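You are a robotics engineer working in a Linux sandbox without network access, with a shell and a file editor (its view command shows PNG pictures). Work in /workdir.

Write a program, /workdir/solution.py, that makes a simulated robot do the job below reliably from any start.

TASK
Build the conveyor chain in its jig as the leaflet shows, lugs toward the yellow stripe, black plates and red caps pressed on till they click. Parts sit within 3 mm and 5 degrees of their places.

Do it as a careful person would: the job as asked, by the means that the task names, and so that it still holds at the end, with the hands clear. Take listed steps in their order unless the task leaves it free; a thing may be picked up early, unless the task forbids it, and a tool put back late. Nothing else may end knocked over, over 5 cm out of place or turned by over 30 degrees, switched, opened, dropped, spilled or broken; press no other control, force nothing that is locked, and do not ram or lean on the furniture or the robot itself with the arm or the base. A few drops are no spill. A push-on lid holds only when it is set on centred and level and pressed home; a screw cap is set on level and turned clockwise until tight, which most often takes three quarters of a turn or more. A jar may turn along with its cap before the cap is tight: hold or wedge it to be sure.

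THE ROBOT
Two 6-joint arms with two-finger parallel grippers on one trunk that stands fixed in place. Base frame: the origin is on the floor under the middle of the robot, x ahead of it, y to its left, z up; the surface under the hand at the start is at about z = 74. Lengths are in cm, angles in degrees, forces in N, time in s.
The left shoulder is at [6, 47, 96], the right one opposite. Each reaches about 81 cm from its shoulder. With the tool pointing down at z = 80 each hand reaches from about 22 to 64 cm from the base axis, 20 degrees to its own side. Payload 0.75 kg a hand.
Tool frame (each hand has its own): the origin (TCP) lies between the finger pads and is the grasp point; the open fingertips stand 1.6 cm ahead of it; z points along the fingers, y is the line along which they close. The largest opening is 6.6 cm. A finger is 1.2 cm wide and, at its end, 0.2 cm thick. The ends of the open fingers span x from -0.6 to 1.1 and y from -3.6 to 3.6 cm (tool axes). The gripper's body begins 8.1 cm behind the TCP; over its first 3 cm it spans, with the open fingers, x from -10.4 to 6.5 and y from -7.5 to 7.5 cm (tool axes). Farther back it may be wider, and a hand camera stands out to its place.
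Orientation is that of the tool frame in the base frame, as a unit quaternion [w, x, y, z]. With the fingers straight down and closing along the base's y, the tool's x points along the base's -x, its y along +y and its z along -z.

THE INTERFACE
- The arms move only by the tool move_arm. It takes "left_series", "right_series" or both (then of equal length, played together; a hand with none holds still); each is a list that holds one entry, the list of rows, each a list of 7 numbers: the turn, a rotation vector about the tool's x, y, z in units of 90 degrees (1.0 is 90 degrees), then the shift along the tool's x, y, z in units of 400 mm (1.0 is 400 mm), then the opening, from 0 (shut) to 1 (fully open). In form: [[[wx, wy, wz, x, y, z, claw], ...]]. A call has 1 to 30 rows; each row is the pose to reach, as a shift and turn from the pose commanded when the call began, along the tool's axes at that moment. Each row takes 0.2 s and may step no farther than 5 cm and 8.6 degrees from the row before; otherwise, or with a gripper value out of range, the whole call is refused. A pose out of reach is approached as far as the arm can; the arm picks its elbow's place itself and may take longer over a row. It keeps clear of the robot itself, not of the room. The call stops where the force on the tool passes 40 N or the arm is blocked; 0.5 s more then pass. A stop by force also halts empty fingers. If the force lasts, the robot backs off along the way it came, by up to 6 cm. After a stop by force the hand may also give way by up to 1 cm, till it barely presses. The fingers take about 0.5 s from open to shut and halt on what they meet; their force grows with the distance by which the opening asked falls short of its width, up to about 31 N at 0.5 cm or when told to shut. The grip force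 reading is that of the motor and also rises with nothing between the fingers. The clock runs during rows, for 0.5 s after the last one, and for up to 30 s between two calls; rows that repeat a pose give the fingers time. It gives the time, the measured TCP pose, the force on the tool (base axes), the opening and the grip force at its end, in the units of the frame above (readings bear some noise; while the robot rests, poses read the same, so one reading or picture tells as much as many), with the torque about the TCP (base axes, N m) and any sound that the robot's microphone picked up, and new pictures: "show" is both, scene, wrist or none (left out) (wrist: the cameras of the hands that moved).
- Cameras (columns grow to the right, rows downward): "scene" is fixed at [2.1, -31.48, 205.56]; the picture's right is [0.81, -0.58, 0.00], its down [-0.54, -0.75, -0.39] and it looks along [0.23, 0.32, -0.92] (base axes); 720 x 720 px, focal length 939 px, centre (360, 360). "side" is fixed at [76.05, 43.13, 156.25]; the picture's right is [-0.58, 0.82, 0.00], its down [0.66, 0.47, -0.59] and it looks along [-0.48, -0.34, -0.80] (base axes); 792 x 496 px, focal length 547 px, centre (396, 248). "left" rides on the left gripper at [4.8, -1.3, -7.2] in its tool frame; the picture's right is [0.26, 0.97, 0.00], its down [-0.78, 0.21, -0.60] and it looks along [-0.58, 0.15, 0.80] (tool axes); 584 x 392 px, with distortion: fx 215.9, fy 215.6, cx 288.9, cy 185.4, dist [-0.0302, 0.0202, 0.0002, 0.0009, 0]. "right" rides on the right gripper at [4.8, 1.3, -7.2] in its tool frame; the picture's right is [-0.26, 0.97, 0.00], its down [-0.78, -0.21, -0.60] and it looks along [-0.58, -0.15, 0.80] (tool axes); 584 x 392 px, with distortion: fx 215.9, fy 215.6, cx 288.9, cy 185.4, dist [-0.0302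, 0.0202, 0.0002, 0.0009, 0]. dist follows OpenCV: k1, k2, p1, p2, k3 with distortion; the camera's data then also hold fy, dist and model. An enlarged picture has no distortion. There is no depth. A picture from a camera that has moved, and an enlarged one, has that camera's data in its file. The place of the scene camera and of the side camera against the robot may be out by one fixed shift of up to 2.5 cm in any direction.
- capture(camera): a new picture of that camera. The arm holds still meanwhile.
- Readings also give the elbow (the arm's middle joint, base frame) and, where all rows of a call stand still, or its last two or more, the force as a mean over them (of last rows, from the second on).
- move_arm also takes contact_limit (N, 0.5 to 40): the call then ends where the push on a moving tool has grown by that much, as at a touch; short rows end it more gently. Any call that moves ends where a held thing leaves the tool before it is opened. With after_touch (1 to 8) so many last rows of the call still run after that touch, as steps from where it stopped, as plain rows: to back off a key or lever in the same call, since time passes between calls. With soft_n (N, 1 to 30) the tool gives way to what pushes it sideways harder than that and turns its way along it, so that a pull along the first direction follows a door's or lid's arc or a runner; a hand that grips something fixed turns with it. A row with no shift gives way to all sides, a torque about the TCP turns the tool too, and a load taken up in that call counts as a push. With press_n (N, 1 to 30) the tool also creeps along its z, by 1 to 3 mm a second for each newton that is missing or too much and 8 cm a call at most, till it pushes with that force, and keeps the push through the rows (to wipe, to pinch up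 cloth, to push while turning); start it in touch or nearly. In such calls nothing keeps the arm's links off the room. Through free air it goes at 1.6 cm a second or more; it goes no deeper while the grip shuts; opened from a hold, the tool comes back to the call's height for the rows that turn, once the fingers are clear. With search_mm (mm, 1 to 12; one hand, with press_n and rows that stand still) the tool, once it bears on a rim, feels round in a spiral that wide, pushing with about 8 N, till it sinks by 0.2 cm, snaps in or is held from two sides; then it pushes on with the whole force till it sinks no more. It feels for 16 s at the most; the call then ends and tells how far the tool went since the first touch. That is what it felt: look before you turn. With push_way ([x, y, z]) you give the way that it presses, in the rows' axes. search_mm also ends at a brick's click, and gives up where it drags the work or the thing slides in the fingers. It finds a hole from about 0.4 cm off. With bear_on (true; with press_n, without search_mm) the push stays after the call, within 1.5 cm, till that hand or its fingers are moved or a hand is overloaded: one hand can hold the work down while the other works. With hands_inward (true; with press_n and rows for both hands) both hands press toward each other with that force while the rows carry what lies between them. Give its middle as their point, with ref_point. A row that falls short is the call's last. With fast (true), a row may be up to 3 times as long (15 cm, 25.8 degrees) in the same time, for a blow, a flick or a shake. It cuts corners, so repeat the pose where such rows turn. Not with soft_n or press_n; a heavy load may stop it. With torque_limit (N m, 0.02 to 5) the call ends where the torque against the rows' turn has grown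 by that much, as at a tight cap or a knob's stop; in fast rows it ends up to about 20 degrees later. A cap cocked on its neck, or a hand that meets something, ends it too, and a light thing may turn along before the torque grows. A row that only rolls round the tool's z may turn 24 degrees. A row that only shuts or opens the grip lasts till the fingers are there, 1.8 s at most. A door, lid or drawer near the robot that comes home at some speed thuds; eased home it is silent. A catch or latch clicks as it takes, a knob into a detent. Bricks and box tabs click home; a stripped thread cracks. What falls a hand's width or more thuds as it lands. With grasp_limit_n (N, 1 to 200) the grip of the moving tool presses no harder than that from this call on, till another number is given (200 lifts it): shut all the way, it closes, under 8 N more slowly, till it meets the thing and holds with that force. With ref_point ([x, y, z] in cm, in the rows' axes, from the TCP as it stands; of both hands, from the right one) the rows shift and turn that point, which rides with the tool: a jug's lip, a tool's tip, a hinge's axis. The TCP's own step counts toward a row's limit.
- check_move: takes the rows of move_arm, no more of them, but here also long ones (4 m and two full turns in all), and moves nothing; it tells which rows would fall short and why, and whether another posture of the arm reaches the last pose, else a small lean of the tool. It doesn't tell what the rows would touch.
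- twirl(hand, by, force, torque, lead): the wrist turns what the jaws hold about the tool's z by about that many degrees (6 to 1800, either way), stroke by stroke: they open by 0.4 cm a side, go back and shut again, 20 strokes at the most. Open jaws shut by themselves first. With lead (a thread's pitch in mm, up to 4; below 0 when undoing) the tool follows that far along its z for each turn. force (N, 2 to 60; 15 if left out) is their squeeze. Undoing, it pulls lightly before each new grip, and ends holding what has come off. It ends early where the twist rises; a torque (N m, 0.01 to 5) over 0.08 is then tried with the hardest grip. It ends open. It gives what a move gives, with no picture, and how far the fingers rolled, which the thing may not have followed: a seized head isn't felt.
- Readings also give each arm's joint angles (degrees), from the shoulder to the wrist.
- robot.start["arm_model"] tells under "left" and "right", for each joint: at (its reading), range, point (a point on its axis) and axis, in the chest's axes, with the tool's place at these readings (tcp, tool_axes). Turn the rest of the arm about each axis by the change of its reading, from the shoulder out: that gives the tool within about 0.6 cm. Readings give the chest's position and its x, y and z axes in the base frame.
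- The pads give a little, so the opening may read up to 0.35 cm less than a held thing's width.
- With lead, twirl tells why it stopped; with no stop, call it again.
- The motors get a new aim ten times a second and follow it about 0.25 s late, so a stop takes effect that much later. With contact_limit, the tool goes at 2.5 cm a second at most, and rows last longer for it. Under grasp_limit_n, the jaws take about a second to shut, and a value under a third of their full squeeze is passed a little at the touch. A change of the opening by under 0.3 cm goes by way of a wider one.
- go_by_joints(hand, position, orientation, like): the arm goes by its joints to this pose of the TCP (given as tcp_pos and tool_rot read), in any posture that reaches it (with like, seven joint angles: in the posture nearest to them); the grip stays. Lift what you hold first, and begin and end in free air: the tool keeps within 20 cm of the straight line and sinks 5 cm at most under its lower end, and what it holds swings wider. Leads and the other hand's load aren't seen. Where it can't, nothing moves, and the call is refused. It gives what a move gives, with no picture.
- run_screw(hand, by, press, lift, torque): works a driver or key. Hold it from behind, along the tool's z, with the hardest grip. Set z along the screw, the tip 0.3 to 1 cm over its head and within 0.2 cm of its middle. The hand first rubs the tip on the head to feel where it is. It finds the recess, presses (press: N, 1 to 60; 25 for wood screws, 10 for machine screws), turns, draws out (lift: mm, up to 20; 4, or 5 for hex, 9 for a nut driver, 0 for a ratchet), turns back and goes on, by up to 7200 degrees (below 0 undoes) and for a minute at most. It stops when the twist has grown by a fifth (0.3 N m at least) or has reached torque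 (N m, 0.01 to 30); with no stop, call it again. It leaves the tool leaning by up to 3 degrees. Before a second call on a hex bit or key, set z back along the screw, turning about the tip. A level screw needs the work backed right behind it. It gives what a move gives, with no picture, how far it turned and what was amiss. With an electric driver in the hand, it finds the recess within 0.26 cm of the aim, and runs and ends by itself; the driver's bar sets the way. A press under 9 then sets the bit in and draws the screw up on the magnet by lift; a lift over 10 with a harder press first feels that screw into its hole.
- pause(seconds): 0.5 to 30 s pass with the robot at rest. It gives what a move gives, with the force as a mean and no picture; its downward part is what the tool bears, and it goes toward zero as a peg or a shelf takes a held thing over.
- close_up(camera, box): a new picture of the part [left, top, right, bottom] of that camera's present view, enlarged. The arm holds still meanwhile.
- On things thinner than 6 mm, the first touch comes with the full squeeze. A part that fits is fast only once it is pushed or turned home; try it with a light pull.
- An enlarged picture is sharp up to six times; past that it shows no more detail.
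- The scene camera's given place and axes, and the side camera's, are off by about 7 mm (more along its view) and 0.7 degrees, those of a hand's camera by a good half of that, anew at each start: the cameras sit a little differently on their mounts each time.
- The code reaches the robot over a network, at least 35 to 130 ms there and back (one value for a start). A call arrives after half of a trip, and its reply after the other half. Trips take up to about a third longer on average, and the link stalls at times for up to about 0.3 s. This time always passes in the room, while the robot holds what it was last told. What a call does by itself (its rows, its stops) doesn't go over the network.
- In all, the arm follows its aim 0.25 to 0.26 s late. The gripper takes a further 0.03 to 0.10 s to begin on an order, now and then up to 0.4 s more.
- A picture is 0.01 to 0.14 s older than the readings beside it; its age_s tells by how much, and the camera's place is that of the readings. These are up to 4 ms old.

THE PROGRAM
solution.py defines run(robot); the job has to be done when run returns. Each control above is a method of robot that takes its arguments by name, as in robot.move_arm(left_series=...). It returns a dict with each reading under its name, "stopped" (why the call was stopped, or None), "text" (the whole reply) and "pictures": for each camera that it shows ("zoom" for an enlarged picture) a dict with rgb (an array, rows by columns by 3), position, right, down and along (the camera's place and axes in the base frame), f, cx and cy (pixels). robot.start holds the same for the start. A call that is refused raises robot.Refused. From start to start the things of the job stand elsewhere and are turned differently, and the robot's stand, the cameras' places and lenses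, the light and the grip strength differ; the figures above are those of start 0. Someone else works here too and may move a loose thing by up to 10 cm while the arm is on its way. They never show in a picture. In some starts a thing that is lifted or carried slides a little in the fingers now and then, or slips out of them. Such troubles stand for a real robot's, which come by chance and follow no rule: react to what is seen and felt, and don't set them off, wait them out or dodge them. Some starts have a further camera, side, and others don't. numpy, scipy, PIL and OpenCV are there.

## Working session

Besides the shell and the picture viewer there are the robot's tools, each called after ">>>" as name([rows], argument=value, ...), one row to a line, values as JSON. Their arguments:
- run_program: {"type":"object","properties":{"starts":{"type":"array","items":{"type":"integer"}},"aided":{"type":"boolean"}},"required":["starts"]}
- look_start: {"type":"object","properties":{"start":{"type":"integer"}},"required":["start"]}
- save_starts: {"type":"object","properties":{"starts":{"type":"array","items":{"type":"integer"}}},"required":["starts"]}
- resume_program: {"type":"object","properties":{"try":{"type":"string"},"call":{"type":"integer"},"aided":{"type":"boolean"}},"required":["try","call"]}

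Start 0 reads:
time_s: 0.0
left_tcp_pos: [34.63, 23.32, 105.11]
left_tool_rot: [-0.007, 0.002, 1.0, 0.004]
left_wrist_force: [0.0, 0.3, 0.1]
left_moment: [-0.03, -0.01, -0.05]
left_grip_width: 6.61
left_grip_force: 0.0
left_joint angles: [39.5, 3.0, 0.0, 88.2, 0.1, 89.8, 39.3]
left_elbow: [11.79, 42.2, 125.71]
right_tcp_pos: [34.36, -7.66, 96.32]
right_tool_rot: [-0.005, -0.002, 1.0, -0.007]
right_wrist_force: [-0.1, -0.2, 0.6]
right_moment: [0.0, -0.01, 0.01]
right_grip_width: 6.61
right_grip_force: 0.0
right_joint angles: [54.2, 27.3, 0.0, 69.7, 0.0, 84.0, 53.9]
right_elbow: [17.11, -31.5, 119.91]
chest position: [-0.02, 0.0, 96.01]
chest axes: [[1.0, -0.0002, 0.0], [0.0002, 1.0, 0.0], [0.0, 0.0, 1.0]]
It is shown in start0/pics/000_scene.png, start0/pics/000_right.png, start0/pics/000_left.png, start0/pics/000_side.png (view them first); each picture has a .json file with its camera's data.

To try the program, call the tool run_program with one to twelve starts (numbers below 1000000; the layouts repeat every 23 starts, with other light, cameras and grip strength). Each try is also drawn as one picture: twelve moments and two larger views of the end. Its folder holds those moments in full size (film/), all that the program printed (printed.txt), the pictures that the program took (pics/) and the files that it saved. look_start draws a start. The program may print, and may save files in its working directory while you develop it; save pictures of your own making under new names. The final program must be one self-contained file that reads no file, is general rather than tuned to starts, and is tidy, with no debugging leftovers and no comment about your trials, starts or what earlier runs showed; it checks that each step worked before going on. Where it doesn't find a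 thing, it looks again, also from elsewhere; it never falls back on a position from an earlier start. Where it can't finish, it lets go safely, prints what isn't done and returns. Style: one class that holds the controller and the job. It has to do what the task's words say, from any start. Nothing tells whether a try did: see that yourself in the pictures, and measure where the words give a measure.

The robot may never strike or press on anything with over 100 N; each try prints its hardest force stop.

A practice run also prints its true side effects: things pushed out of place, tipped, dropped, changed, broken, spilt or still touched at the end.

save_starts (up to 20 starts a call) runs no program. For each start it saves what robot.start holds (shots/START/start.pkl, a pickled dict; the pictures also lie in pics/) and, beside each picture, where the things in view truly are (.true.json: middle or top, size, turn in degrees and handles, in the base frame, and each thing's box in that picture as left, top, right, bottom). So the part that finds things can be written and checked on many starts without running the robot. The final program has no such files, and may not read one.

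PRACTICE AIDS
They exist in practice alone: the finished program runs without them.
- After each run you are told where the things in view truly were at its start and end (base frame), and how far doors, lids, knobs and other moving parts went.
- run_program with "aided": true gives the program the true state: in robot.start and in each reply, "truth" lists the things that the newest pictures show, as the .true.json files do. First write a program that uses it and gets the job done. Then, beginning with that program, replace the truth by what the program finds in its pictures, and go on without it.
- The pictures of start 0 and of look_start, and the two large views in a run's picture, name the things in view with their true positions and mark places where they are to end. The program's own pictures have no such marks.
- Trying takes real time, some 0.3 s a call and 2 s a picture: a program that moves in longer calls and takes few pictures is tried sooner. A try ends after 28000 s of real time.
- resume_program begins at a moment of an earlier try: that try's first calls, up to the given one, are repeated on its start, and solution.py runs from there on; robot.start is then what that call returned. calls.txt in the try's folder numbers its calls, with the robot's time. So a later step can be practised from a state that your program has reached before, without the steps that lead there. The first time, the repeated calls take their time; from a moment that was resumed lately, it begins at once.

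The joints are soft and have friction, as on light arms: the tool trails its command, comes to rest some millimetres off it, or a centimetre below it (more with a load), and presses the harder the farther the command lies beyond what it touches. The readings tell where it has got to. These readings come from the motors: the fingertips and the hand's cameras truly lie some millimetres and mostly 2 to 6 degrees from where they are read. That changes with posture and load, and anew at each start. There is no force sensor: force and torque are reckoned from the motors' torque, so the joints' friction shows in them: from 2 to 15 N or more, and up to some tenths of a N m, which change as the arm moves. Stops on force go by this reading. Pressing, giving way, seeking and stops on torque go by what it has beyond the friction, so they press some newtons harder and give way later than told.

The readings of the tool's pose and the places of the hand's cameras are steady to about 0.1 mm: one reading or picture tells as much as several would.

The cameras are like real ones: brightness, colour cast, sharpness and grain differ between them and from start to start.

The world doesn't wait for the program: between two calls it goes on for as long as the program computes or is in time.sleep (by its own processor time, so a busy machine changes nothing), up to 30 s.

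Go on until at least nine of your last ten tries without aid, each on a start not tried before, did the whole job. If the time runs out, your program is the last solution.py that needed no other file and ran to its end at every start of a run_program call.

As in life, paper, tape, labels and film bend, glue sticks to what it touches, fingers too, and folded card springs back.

```bash
cd /workdir; ls -laR . | head -50; for f in start0/pics/*.json; do echo $f; cat $f; echo; done; nproc; free -g
```

```text
.:
total 16
drwxr-xr-x  4 agent agent 4096 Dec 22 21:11 .
drwxr-xr-x 22 root  root  4096 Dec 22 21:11 ..
drwxr-xr-x  2 agent agent 4096 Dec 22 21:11 pics
drwxr-xr-x  3 agent agent 4096 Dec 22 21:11 start0

./pics:
total 8
drwxr-xr-x 2 agent agent 4096 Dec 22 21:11 .
drwxr-xr-x 4 agent agent 4096 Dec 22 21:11 ..

./start0:
total 12
drwxr-xr-x 3 agent agent 4096 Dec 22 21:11 .
drwxr-xr-x 4 agent agent 4096 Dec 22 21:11 ..
drwxr-xr-x 2 agent agent 4096 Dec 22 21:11 pics

./start0/pics:
total 1944
drwxr-xr-x 2 agent agent   4096 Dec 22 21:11 .
drwxr-xr-x 3 agent agent   4096 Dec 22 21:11 ..
-rw-r--r-- 1 agent agent    271 Jan  1  1970 000_left.json
-rw-r--r-- 1 agent agent 336096 Jan  1  1970 000_left.png
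-rw-r--r-- 1 agent agent    275 Jan  1  1970 000_right.json
-rw-r--r-- 1 agent agent 303706 Jan  1  1970 000_right.png
-rw-r--r-- 1 agent agent    195 Jan  1  1970 000_scene.json
-rw-r--r-- 1 agent agent 702696 Jan  1  1970 000_scene.png
-rw-r--r-- 1 agent agent    195 Jan  1  1970 000_side.json
-rw-r--r-- 1 agent agent 611378 Jan  1  1970 000_side.png
start0/pics/000_left.json
{"position": [29.84, 22.03, 112.4], "right": [-0.2534, 0.9673, 0.012], "down": [0.7838, 0.198, 0.5887], "along": [0.5671, 0.1585, -0.8083], "f": 215.9, "cx": 288.9, "cy": 185.4, "fy": 215.6, "dist": [-0.0302, 0.0202, 0.0002, 0.0009, 0], "model": "radial", "age_s": 0.049}
start0/pics/000_right.json
{"position": [29.56, -6.33, 103.61], "right": [0.252, 0.9676, -0.0158], "down": [0.7818, -0.1939, 0.5925], "along": [0.5703, -0.1616, -0.8054], "f": 215.9, "cx": 288.9, "cy": 185.4, "fy": 215.6, "dist": [-0.0302, 0.0202, 0.0002, 0.0009, 0], "model": "radial", "age_s": 0.051}
start0/pics/000_scene.json
{"position": [2.1, -31.48, 205.56], "right": [0.8128, -0.5825, 0.0], "down": [-0.5358, -0.7476, -0.3924], "along": [0.2286, 0.3189, -0.9198], "f": 939.0, "cx": 360.0, "cy": 360.0, "age_s": 0.059}
start0/pics/000_side.json
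{"position": [76.05, 43.13, 156.25], "right": [-0.5787, 0.8155, 0.0], "down": [0.6557, 0.4653, -0.5946], "along": [-0.4849, -0.3441, -0.804], "f": 547.3, "cx": 396.0, "cy": 248.0, "age_s": 0.077}
2
               total        used        free      shared  buff/cache   available
Mem:               3           0           3           0           0           3
Swap:              0           0           0
```

View /workdir/start0/pics/000_scene.png

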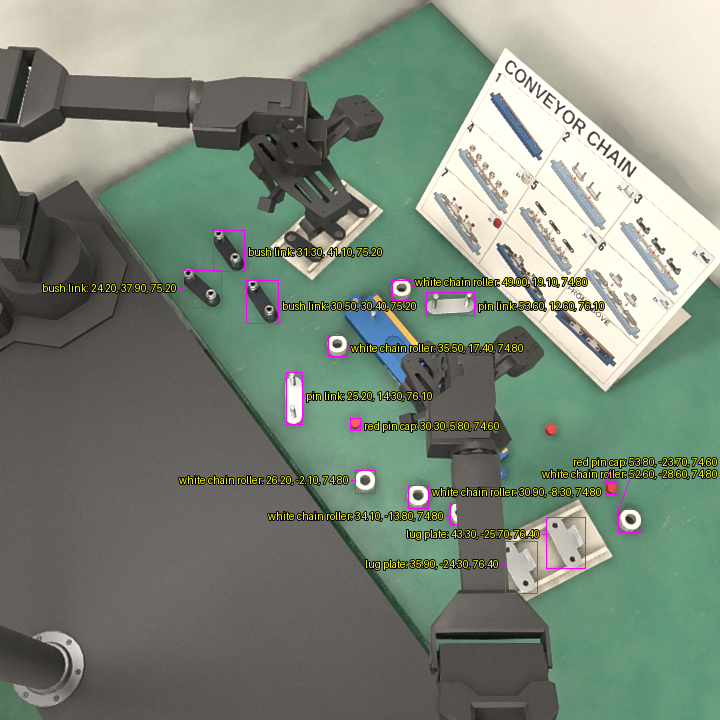

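View /workdir/start0/pics/000_right.png

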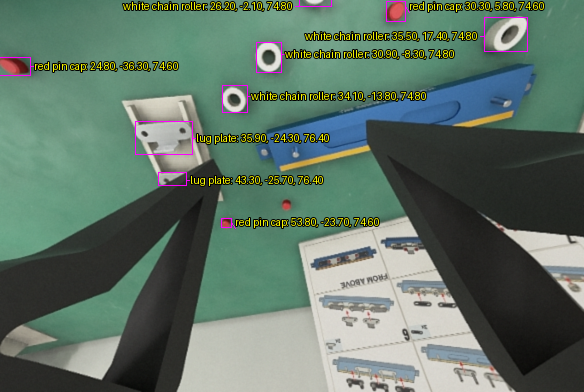

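View /workdir/start0/pics/000_left.png

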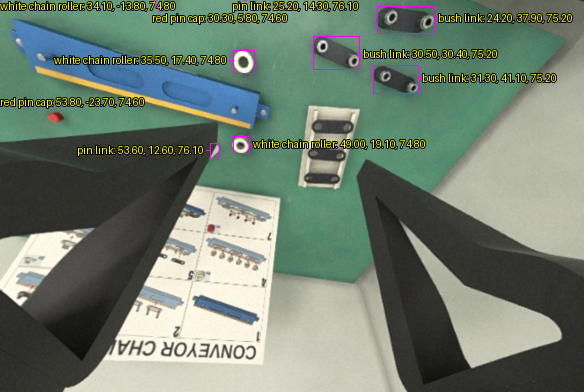

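View /workdir/start0/pics/000_side.png

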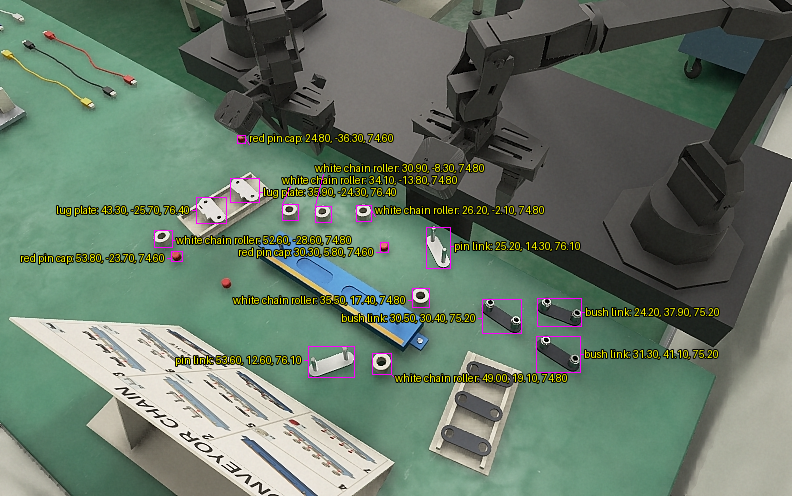

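>>> save_starts(starts=[0,1,2,3,4,5,6,7,8,9,10,11,12,13,14,15,16,17,18,19])

```text
shots/0: start.pkl, pics/000_scene.true.json, pics/000_right.true.json, pics/000_left.true.json, pics/000_side.true.json
shots/1: start.pkl, pics/000_scene.true.json, pics/000_right.true.json, pics/000_left.true.json, pics/000_side.true.json
shots/2: start.pkl, pics/000_scene.true.json, pics/000_right.true.json, pics/000_left.true.json, pics/000_side.true.json
shots/3: start.pkl, pics/000_scene.true.json, pics/000_right.true.json, pics/000_left.true.json, pics/000_side.true.json
shots/4: start.pkl, pics/000_scene.true.json, pics/000_right.true.json, pics/000_left.true.json, pics/000_side.true.json
shots/5: start.pkl, pics/000_scene.true.json, pics/000_right.true.json, pics/000_left.true.json, pics/000_side.true.json
shots/6: start.pkl, pics/000_scene.true.json, pics/000_right.true.json, pics/000_left.true.json, pics/000_side.true.json
shots/7: start.pkl, pics/000_scene.true.json, pics/000_right.true.json, pics/000_left.true.json, pics/000_side.true.json
shots/8: start.pkl, pics/000_scene.true.json, pics/000_right.true.json, pics/000_left.true.json, pics/000_side.true.json
shots/9: start.pkl, pics/000_scene.true.json, pics/000_right.true.json, pics/000_left.true.json, pics/000_side.true.json
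shots/10: start.pkl, pics/000_scene.true.json, pics/000_right.true.json, pics/000_left.true.json, pics/000_side.true.json
shots/11: start.pkl, pics/000_scene.true.json, pics/000_right.true.json, pics/000_left.true.json, pics/000_side.true.json
shots/12: start.pkl, pics/000_scene.true.json, pics/000_right.true.json, pics/000_left.true.json, pics/000_side.true.json
shots/13: start.pkl, pics/000_scene.true.json, pics/000_right.true.json, pics/000_left.true.json, pics/000_side.true.json
shots/14: start.pkl, pics/000_scene.true.json, pics/000_right.true.json, pics/000_left.true.json, pics/000_side.true.json
shots/15: start.pkl, pics/000_scene.true.json, pics/000_right.true.json, pics/000_left.true.json, pics/000_side.true.json
shots/16: start.pkl, pics/000_scene.true.json, pics/000_right.true.json, pics/000_left.true.json, pics/000_side.true.json
shots/17: start.pkl, pics/000_scene.true.json, pics/000_right.true.json, pics/000_left.true.json, pics/000_side.true.json
shots/18: start.pkl, pics/000_scene.true.json, pics/000_right.true.json, pics/000_left.true.json, pics/000_side.true.json
shots/19: start.pkl, pics/000_scene.true.json, pics/000_right.true.json, pics/000_left.true.json, pics/000_side.true.json
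```

```bash
cd /workdir; cat > solution.py <<'E'
import numpy as np, pickle
def run(robot):
    s=robot.start
    print({k:v for k,v in s.items() if k!='pictures'})
    for box in ([400,40,720,400],[450,70,570,190],[530,120,650,240],[600,190,720,310],[430,120,550,240],[490,170,610,290],[560,230,680,350],[410,160,530,280],[470,220,640,390]):
        r=robot.close_up(camera='scene',box=box)
    print({k:v for k,v in r.items() if k!='pictures'})
    print({k:(v if k!='rgb' else v.shape) for k,v in r['pictures']['zoom'].items()})
    for box in ([240,220,440,370],[160,160,280,250],[420,340,540,480],[470,280,600,390],[290,330,410,400],[340,190,470,310]):
        r=robot.close_up(camera='side',box=box)
E
```

```text
(no output)
```

>>> run_program(starts=[0], aided=true)

```text
start 0: the program ran to its end; ended at 2 s after 15 calls; force stops 0; side effects: none; picture: runs/002_start0/film.png
truly, at the start (base frame, cm): pin link middle [53.6, 12.6, 76.1], turned -33.0 degrees; lug plate middle [35.9, -24.3, 76.4], turned -100.0 degrees; pin link middle [25.2, 14.3, 76.1], turned 56.0 degrees; lug plate middle [43.3, -25.7, 76.4], turned -103.0 degrees; bush link middle [31.3, 41.1, 75.2], turned -93.0 degrees; bush link middle [30.5, 30.4, 75.2], turned -94.0 degrees; bush link middle [24.2, 37.9, 75.2], turned -80.0 degrees; white chain roller middle [34.1, -13.8, 74.8], turned -100.0 degrees; white chain roller middle [49.0, 19.1, 74.8], turned -102.0 degrees; white chain roller middle [30.9, -8.3, 74.8], turned 50.0 degrees; white chain roller middle [35.5, 17.4, 74.8], turned 45.0 degrees; white chain roller middle [52.6, -28.6, 74.8], turned -93.0 degrees; white chain roller middle [26.2, -2.1, 74.8], turned 130.0 degrees; red pin cap middle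 [30.3, 5.8, 74.6], turned -44.0 degrees; red pin cap middle [53.8, -23.7, 74.6], turned -129.0 degrees; red pin cap middle [24.8, -36.3, 74.6], turned -121.0 degrees
truly, at the end (base frame, cm): pin link middle [53.6, 12.6, 76.1], turned -33.0 degrees; lug plate middle [35.9, -24.3, 76.4], turned -100.0 degrees; pin link middle [25.2, 14.3, 76.1], turned 56.0 degrees; lug plate middle [43.3, -25.7, 76.4], turned -103.0 degrees; bush link middle [31.3, 41.1, 75.2], turned -93.0 degrees; bush link middle [30.5, 30.4, 75.2], turned -94.0 degrees; bush link middle [24.2, 37.9, 75.2], turned -80.0 degrees; white chain roller middle [34.1, -13.8, 74.8], turned -100.0 degrees; white chain roller middle [49.0, 19.1, 74.8], turned -102.0 degrees; white chain roller middle [30.9, -8.3, 74.8], turned 50.0 degrees; white chain roller middle [35.5, 17.4, 74.8], turned 45.0 degrees; white chain roller middle [52.6, -28.6, 74.8], turned -93.0 degrees; white chain roller middle [26.2, -2.1, 74.8], turned 130.0 degrees; red pin cap middle [30.3, 5.8, 74.6], turned -44.0 degrees; red pin cap middle [53.8, -23.7, 74.6], turned -129.0 degrees; red pin cap middle [24.8, -36.3, 74.6], turned -121.0 degrees
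 cy of its own', '4.24 times; it has an f, cx and cy of its own': '', 'truth': [{'name': 'pin link', 'centre': [53.6, 12.6, 76.1], 'size': [7.5, 2.4, 4.1], 'yaw': -33.0, 'tilt': 0, 'foot_top_z': [74.0, 78.1]}, {'name': 'lug plate', 'centre': [35.9, -24.3, 76.4], 'size': [7.5, 3.4, 2.0], 'yaw': -100.0, 'tilt': 0, 'foot_top_z': [75.4, 77.4]}, {'name': 'pin link', 'centre': [25.2, 14.3, 76.1], 'size': [7.5, 2.4, 4.1], 'yaw': 56.0, 'tilt': 0, 'foot_top_z': [74.0, 78.1]}, {'name': 'lug plate', 'centre': [43.3, -25.7, 76.4], 'size': [7.5, 3.4, 2.0], 'yaw': -103.0, 'tilt': 0, 'foot_top_z': [75.4, 77.4]}, {'name': 'bush link', 'centre': [31.3, 41.1, 75.2], 'size': [7.5, 2.4, 2.4], 'yaw': -93.0, 'tilt': 0, 'foot_top_z': [74.0, 76.4]}, {'name': 'bush link', 'centre': [30.5, 30.4, 75.2], 'size': [7.5, 2.4, 2.4], 'yaw': -94.0, 'tilt': 0, 'foot_top_z': [74.0, 76.4]}, {'name': 'bush link', 'centre': [24.2, 37.9, 75.2], 'size': [7.5, 2.4, 2.4], 'yaw': -80.0, 'tilt': 0, 'foot_top_z': [74.0, 76.4]}, {'name': 'white chain roller', 'centre': [34.1, -13.8, 74.8], 'size': [2.9, 2.9, 1.6], 'yaw': -100.0, 'tilt': 0, 'foot_top_z': [74.0, 75.6]}, {'name': 'white chain roller', 'centre': [49.0, 19.1, 74.8], 'size': [2.9, 2.9, 1.6], 'yaw': -102.0, 'tilt': 0, 'foot_top_z': [74.0, 75.6]}, {'name': 'white chain roller', 'centre': [30.9, -8.3, 74.8], 'size': [2.9, 2.9, 1.6], 'yaw': 50.0, 'tilt': 0, 'foot_top_z': [74.0, 75.6]}, {'name': 'white chain roller', 'centre': [35.5, 17.4, 74.8], 'size': [2.9, 2.9, 1.6], 'yaw': 45.0, 'tilt': 0, 'foot_top_z': [74.0, 75.6]}, {'name': 'white chain roller', 'centre': [52.6, -28.6, 74.8], 'size': [2.9, 2.9, 1.6], 'yaw': -93.0, 'tilt': 0, 'foot_top_z': [74.0, 75.6]}, {'name': 'white chain roller', 'centre': [26.2, -2.1, 74.8], 'size': [2.9, 2.9, 1.6], 'yaw': 130.0, 'tilt':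 0, 'foot_top_z': [74.0, 75.6]}, {'name': 'red pin cap', 'centre': [30.3, 5.8, 74.6], 'size': [1.5, 1.5, 1.2], 'yaw': -44.0, 'tilt': 0, 'foot_top_z': [74.0, 75.2]}, {'name': 'red pin cap', 'centre': [53.8, -23.7, 74.6], 'size': [1.5, 1.5, 1.2], 'yaw': -129.0, 'tilt': 0, 'foot_top_z': [74.0, 75.2]}, {'name': 'red pin cap', 'centre': [24.8, -36.3, 74.6], 'size': [1.5, 1.5, 1.2], 'yaw': -121.0, 'tilt': 0, 'foot_top_z': [74.0, 75.2]}]}
{'position': array([  2.1 , -31.48, 205.56]), 'right': array([ 0.8128, -0.5825,  0.    ]), 'down': array([-0.5358, -0.7476, -0.3924]), 'along': array([ 0.2286,  0.3189, -0.9198]), 'f': 3977.1, 'cx': -465.9, 'cy': 592.9, 'age_s': 0.08, 'rgb': (720, 720, 3)}
```

```bash
cd /workdir; ls runs/002_start0 runs/002_start0/*/; head -c 6000 runs/002_start0/printed.txt; echo; cat runs/002_start0/calls.txt; cat shots/0/pics/000_side.true.json | head -c 1500
```

```text
runs/002_start0:
calls.txt
film
film.png
pics
printed.txt
solution.py

runs/002_start0/film/:
00_0s.png
01_0s.png
02_0s.png
03_0s.png
04_0s.png
05_0s.png
06_2s.png
07_2s.png
08_2s.png
09_2s.png
10_2s.png
11_2s.png

runs/002_start0/pics/:
000_left.json
000_left.png
000_right.json
000_right.png
000_scene.json
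000_scene.png
000_side.json
000_side.png
001_zoom.json
001_zoom.png
002_zoom.json
002_zoom.png
003_zoom.json
003_zoom.png
004_zoom.json
004_zoom.png
005_zoom.json
005_zoom.png
006_zoom.json
006_zoom.png
007_zoom.json
007_zoom.png
008_zoom.json
008_zoom.png
009_zoom.json
009_zoom.png
010_zoom.json
010_zoom.png
011_zoom.json
011_zoom.png
012_zoom.json
012_zoom.png
013_zoom.json
013_zoom.png
014_zoom.json
014_zoom.png
015_zoom.json
015_zoom.png
{'stopped': None, 'text': 'time_s: 0.0\nleft_tcp_pos: [34.63, 23.32, 105.11]\nleft_tool_rot: [-0.007, 0.002, 1.0, 0.004]\nleft_wrist_force: [0.0, 0.3, 0.1]\nleft_moment: [-0.03, -0.01, -0.05]\nleft_grip_width: 6.61\nleft_grip_force: 0.0\nleft_joint angles: [39.5, 3.0, 0.0, 88.2, 0.1, 89.8, 39.3]\nleft_elbow: [11.79, 42.2, 125.71]\nright_tcp_pos: [34.36, -7.66, 96.32]\nright_tool_rot: [-0.005, -0.002, 1.0, -0.007]\nright_wrist_force: [-0.1, -0.2, 0.6]\nright_moment: [0.0, -0.01, 0.01]\nright_grip_width: 6.61\nright_grip_force: 0.0\nright_joint angles: [54.2, 27.3, 0.0, 69.7, 0.0, 84.0, 53.9]\nright_elbow: [17.11, -31.5, 119.91]\nchest position: [-0.02, 0.0, 96.01]\nchest axes: [[1.0, -0.0002, 0.0], [0.0002, 1.0, 0.0], [0.0, 0.0, 1.0]]', 'time_s': 0.0, 'left_tcp_pos': [34.63, 23.32, 105.11], 'left_tool_rot': [-0.007, 0.002, 1.0, 0.004], 'left_wrist_force': [0.0, 0.3, 0.1], 'left_moment': [-0.03, -0.01, -0.05], 'left_grip_width': 6.61, 'left_grip_force': 0.0, 'left_joint angles': [39.5, 3.0, 0.0, 88.2, 0.1, 89.8, 39.3], 'left_elbow': [11.79, 42.2, 125.71], 'right_tcp_pos': [34.36, -7.66, 96.32], 'right_tool_rot': [-0.005, -0.002, 1.0, -0.007], 'right_wrist_force': [-0.1, -0.2, 0.6], 'right_moment': [0.0, -0.01, 0.01], 'right_grip_width': 6.61, 'right_grip_force': 0.0, 'right_joint angles': [54.2, 27.3, 0.0, 69.7, 0.0, 84.0, 53.9], 'right_elbow':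 [17.11, -31.5, 119.91], 'chest position': [-0.02, 0.0, 96.01], 'chest axes': [[1.0, -0.0002, 0.0], [0.0002, 1.0, 0.0], [0.0, 0.0, 1.0]], 'truth': [{'name': 'pin link', 'centre': [53.6, 12.6, 76.1], 'size': [7.5, 2.4, 4.1], 'yaw': -33.0, 'tilt': 0, 'foot_top_z': [74.0, 78.1]}, {'name': 'lug plate', 'centre': [35.9, -24.3, 76.4], 'size': [7.5, 3.4, 2.0], 'yaw': -100.0, 'tilt': 0, 'foot_top_z': [75.4, 77.4]}, {'name': 'pin link', 'centre': [25.2, 14.3, 76.1], 'size': [7.5, 2.4, 4.1], 'yaw': 56.0, 'tilt': 0, 'foot_top_z': [74.0, 78.1]}, {'name': 'lug plate', 'centre': [43.3, -25.7, 76.4], 'size': [7.5, 3.4, 2.0], 'yaw': -103.0, 'tilt': 0, 'foot_top_z': [75.4, 77.4]}, {'name': 'bush link', 'centre': [31.3, 41.1, 75.2], 'size': [7.5, 2.4, 2.4], 'yaw': -93.0, 'tilt': 0, 'foot_top_z': [74.0, 76.4]}, {'name': 'bush link', 'centre': [30.5, 30.4, 75.2], 'size': [7.5, 2.4, 2.4], 'yaw': -94.0, 'tilt': 0, 'foot_top_z': [74.0, 76.4]}, {'name': 'bush link', 'centre': [24.2, 37.9, 75.2], 'size': [7.5, 2.4, 2.4], 'yaw': -80.0, 'tilt': 0, 'foot_top_z': [74.0, 76.4]}, {'name': 'white chain roller', 'centre': [34.1, -13.8, 74.8], 'size': [2.9, 2.9, 1.6], 'yaw': -100.0, 'tilt': 0, 'foot_top_z': [74.0, 75.6]}, {'name': 'white chain roller', 'centre': [49.0, 19.1, 74.8], 'size': [2.9, 2.9, 1.6], 'yaw': -102.0, 'tilt': 0, 'foot_top_z': [74.0, 75.6]}, {'name': 'white chain roller', 'centre': [30.9, -8.3, 74.8], 'size': [2.9, 2.9, 1.6], 'yaw': 50.0, 'tilt': 0, 'foot_top_z': [74.0, 75.6]}, {'name': 'white chain roller', 'centre': [35.5, 17.4, 74.8], 'size': [2.9, 2.9, 1.6], 'yaw': 45.0, 'tilt': 0, 'foot_top_z': [74.0, 75.6]}, {'name': 'white chain roller', 'centre': [52.6, -28.6, 74.8], 'size': [2.9, 2.9, 1.6], 'yaw': -93.0, 'tilt': 0, 'foot_top_z': [74.0, 75.6]}, {'name': 'white chain roller', 'centre':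 [26.2, -2.1, 74.8], 'size': [2.9, 2.9, 1.6], 'yaw': 130.0, 'tilt': 0, 'foot_top_z': [74.0, 75.6]}, {'name': 'red pin cap', 'centre': [30.3, 5.8, 74.6], 'size': [1.5, 1.5, 1.2], 'yaw': -44.0, 'tilt': 0, 'foot_top_z': [74.0, 75.2]}, {'name': 'red pin cap', 'centre': [53.8, -23.7, 74.6], 'size': [1.5, 1.5, 1.2], 'yaw': -129.0, 'tilt': 0, 'foot_top_z': [74.0, 75.2]}, {'name': 'red pin cap', 'centre': [24.8, -36.3, 74.6], 'size': [1.5, 1.5, 1.2], 'yaw': -121.0, 'tilt': 0, 'foot_top_z': [74.0, 75.2]}], 'arm_model': {'left': {'at': [39.54, 2.95, 0.0, 88.15, 0.11, 89.84, 39.34], 'range': [[-175.0, 175.0], [-104.0, 70.0], [0.0, 0.0], [2.0, 178.0], [-175.0, 175.0], [-105.0, 126.0], [-175.0, 175.0]], 'point': [[6.0, 47.0, -4.8], [6.0, 47.0, 0.0], [6.0, 47.0, 0.0], [11.78, 42.23, 29.65], [27.2, 29.5, 29.27], [34.91, 23.14, 29.07], [34.76, 23.23, 18.6]], 'axis': [[0.0, 0.0, -1.0], [0.6366, 0.7712, 0.0], [0.0, 0.0, 0.0], [0.6366, 0.7712, 0.0], [-0.7711, 0.6364, 0.0193], [0.6365, 0.7712, -0.0019], [0.0139, -0.0091, 0.9999]], 'slides': [False, False, False, False, False, False, False], 'tcp': [34.64, 23.32, 9.1], 'tool_axes': [[-0.9999, 0.0026, 0.0132], [0.0027, 1.0, 0.009], [-0.0131, 0.0091, -0.9999]]}, 'right': {'at': [54.23, 27.3, 0.0, 69.68, 0.01, 84.01, 53.94], 'range': [[-175.0, 175.0], [-104.0, 70.0], [0.0, 0.0], [2.0, 178.0], [-175.0, 175.0], [-105.0, 126.0], [-175.0, 175.0]], 'point': [[6.0, -47.0, -4.81], [6.0, -47.0, 0.0], [6.0, -47.0, 0.0], [17.14, -31.54, 23.93], [28.74, -15.43, 21.49], [34.54, -7.38, 20.28], [34.43, -7.53, 9.81]], 'axis': [[0.0, 0.0, 1.0], [-0.8114, 0.5845, 0.0], [0.0, 0.0, 0.0], [-0.8114, 0.5845, 0.0], [0.5802, 0.8053, -0.1216], [-0.8113, 0.5846, 0.0002], [-0.0104, -0.014, -0.9998]], 'slides': [False, False, False, False, False, False, False], 'tcp': [34.34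, -7.66, 0.31], 'tool_axes': [[-0.9999, -0.0041, 0.0097], [-0.0043, 0.9999, -0.014], [-0.0096, -0.014, -0.9999]]}}}
{'stopped': None, 'text': '4.24 times; it has an f, cx and cy of its own', '4.24 times; it has an f, cx and cy of its own': '', 'truth': [{'name': 'pin link', 'centre': [53.6, 12.6, 76.1], 'size': [7.5, 2.4, 4.1], 'yaw': -33.0, 'tilt': 0, 'foot_top_z': [74.0, 78.1]}, {'name': 'lug plate', 'centre': [35.9, -24.3, 76.4], 'size': [7.5, 3.4, 2.0], 'yaw': -100.0, 'tilt': 0, 'foot_top_z': [75.4, 77.4]}, {'name': 'pin link', 'centre': [25.2, 14.3, 76.1], 'size': [7.5, 2.4, 4.1], 'yaw': 56.0, 'tilt': 0, 'foot_top_z': [74.0, 78.1]}, {'name': 'lug plate', 'centre': [43.3, -25.7, 76.4], 'size': [7.5, 3.4, 2.0], 'yaw': -103.0, 'tilt': 0, 'foot_top_z': [75.4, 77.4]}, {'name': 'bush link', 'centre': [31.3, 41.1, 75.2], 'size': [7.5, 2.4, 2.4], 'yaw': -93.0, 'tilt': 0, 'foot_top_z': [74.0, 76.4]}, {'name': 'bush link', 'centre': [30.5, 30.4, 75.2], 'size': [7.5, 2.4, 2.4], 'yaw': -94.0, 'tilt': 0, 'foot_top_z'
1 0.1 s close_up
2 0.2 s close_up
3 0.3 s close_up
4 0.5 s close_up
5 0.5 s close_up
6 0.6 s close_up
7 0.8 s close_up
8 0.8 s close_up
9 0.9 s close_up
10 1.1 s close_up
11 1.2 s close_up
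12 1.3 s close_up
13 1.4 s close_up
14 1.5 s close_up
15 1.6 s close_up
{"time_s": 0.0, "things": [{"name": "pin link", "centre": [53.6, 12.6, 76.1], "size": [7.5, 2.4, 4.1], "yaw": -33.0, "tilt": 0, "foot_top_z": [74.0, 78.1], "box": [308, 346, 354, 377]}, {"name": "lug plate", "centre": [35.9, -24.3, 76.4], "size": [7.5, 3.4, 2.0], "yaw": -100.0, "tilt": 0, "foot_top_z": [75.4, 77.4], "box": [230, 178, 259, 202]}, {"name": "pin link", "centre": [25.2, 14.3, 76.1], "size": [7.5, 2.4, 4.1], "yaw": 56.0, "tilt": 0, "foot_top_z": [74.0, 78.1], "box": [426, 227, 450, 268]}, {"name": "lug plate", "centre": [43.3, -25.7, 76.4], "size": [7.5, 3.4, 2.0], "yaw": -103.0, "tilt": 0, "foot_top_z": [75.4, 77.4], "box": [196, 197, 226, 223]}, {"name": "bush link", "centre": [31.3, 41.1, 75.2], "size": [7.5, 2.4, 2.4], "yaw": -93.0, "tilt": 0, "foot_top_z": [74.0, 76.4], "box": [536, 336, 580, 372]}, {"name": "bush link", "centre": [30.5, 30.4, 75.2], "size": [7.5, 2.4, 2.4], "yaw": -94.0, "tilt": 0, "foot_top_z": [74.0, 76.4], "box": [482, 299, 521, 333]}, {"name": "bush link", "centre": [24.2, 37.9, 75.2], "size": [7.5, 2.4, 2.4], "yaw": -80.0, "tilt": 0, "foot_top_z": [74.0, 76.4], "box": [537, 298, 581, 326]}, {"name": "white chain roller", "centre": [34.1, -13.8, 74.8], "size": [2.9, 2.9, 1.6], "yaw": -100.0, "tilt": 0, "foot_top_z": [74.0, 75.6], "box": [282, 204, 298, 220]}, {"name": "white chain roller", "centre": [49.0, 19.1, 74.8], "size": [2.9, 2.9, 1.6], "yaw": -102.0, "tilt": 0, "foot_top_z": [74.0, 75.6], "box": [372, 353, 391, 374]}, {"name": "w
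```

View /workdir/runs/002_start0/pics/001_zoom.png

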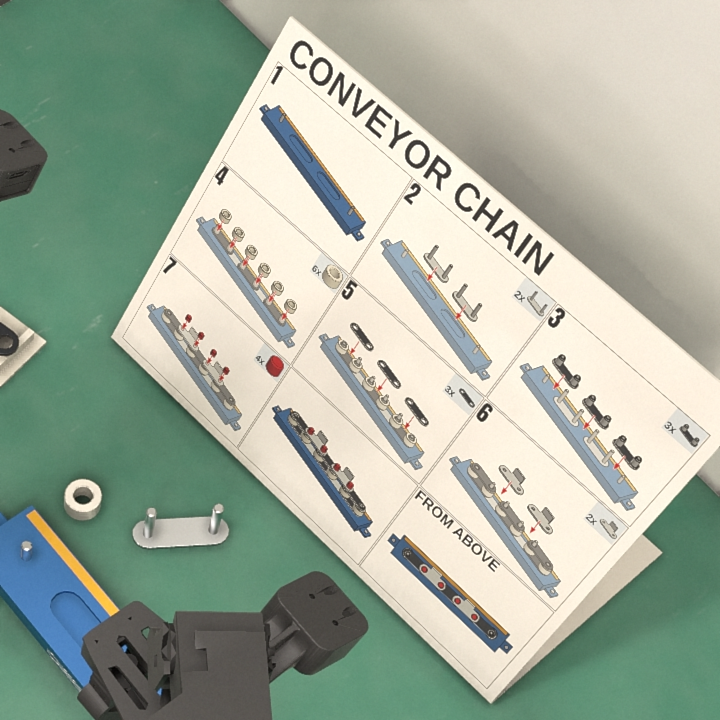

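```bash
cd /workdir; mkdir -p tools tmp; cat > tools/mont.py <<'E'
import sys, cv2, numpy as np
def mont(files,out,cols,w):
    ims=[cv2.imread(f) if isinstance(f,str) else f for f in files]
    ims=[cv2.resize(i,(w,int(i.shape[0]*w/i.shape[1])),interpolation=cv2.INTER_AREA) for i in ims]
    h=max(i.shape[0] for i in ims)
    rows=(len(ims)+cols-1)//cols
    M=np.zeros((rows*h,cols*w,3),np.uint8)
    for k,i in enumerate(ims):
        M[k//cols*h:k//cols*h+i.shape[0],k%cols*w:k%cols*w+w]=i
        if isinstance(files[k],str):
            p=files[k].split('/')
            cv2.putText(M,(p[-3] if len(p)>2 else '')+' '+p[-1][:-4],(k%cols*w+3,k//cols*h+14),0,0.45,(0,255,255),1)
    cv2.imwrite(out,M)
if __name__=='__main__':
    mont(sys.argv[4:],sys.argv[1],int(sys.argv[2]),int(sys.argv[3]))
E
P=runs/002_start0/pics; python3 tools/mont.py tmp/a.jpg 2 720 $P/00[3-6]_zoom.png; python3 tools/mont.py tmp/b.jpg 2 720 $P/00[2789]_zoom.png;  python3 tools/mont.py tmp/c.jpg 3 600 $P/01[0-5]_zoom.png
```

```text
(no output)
```

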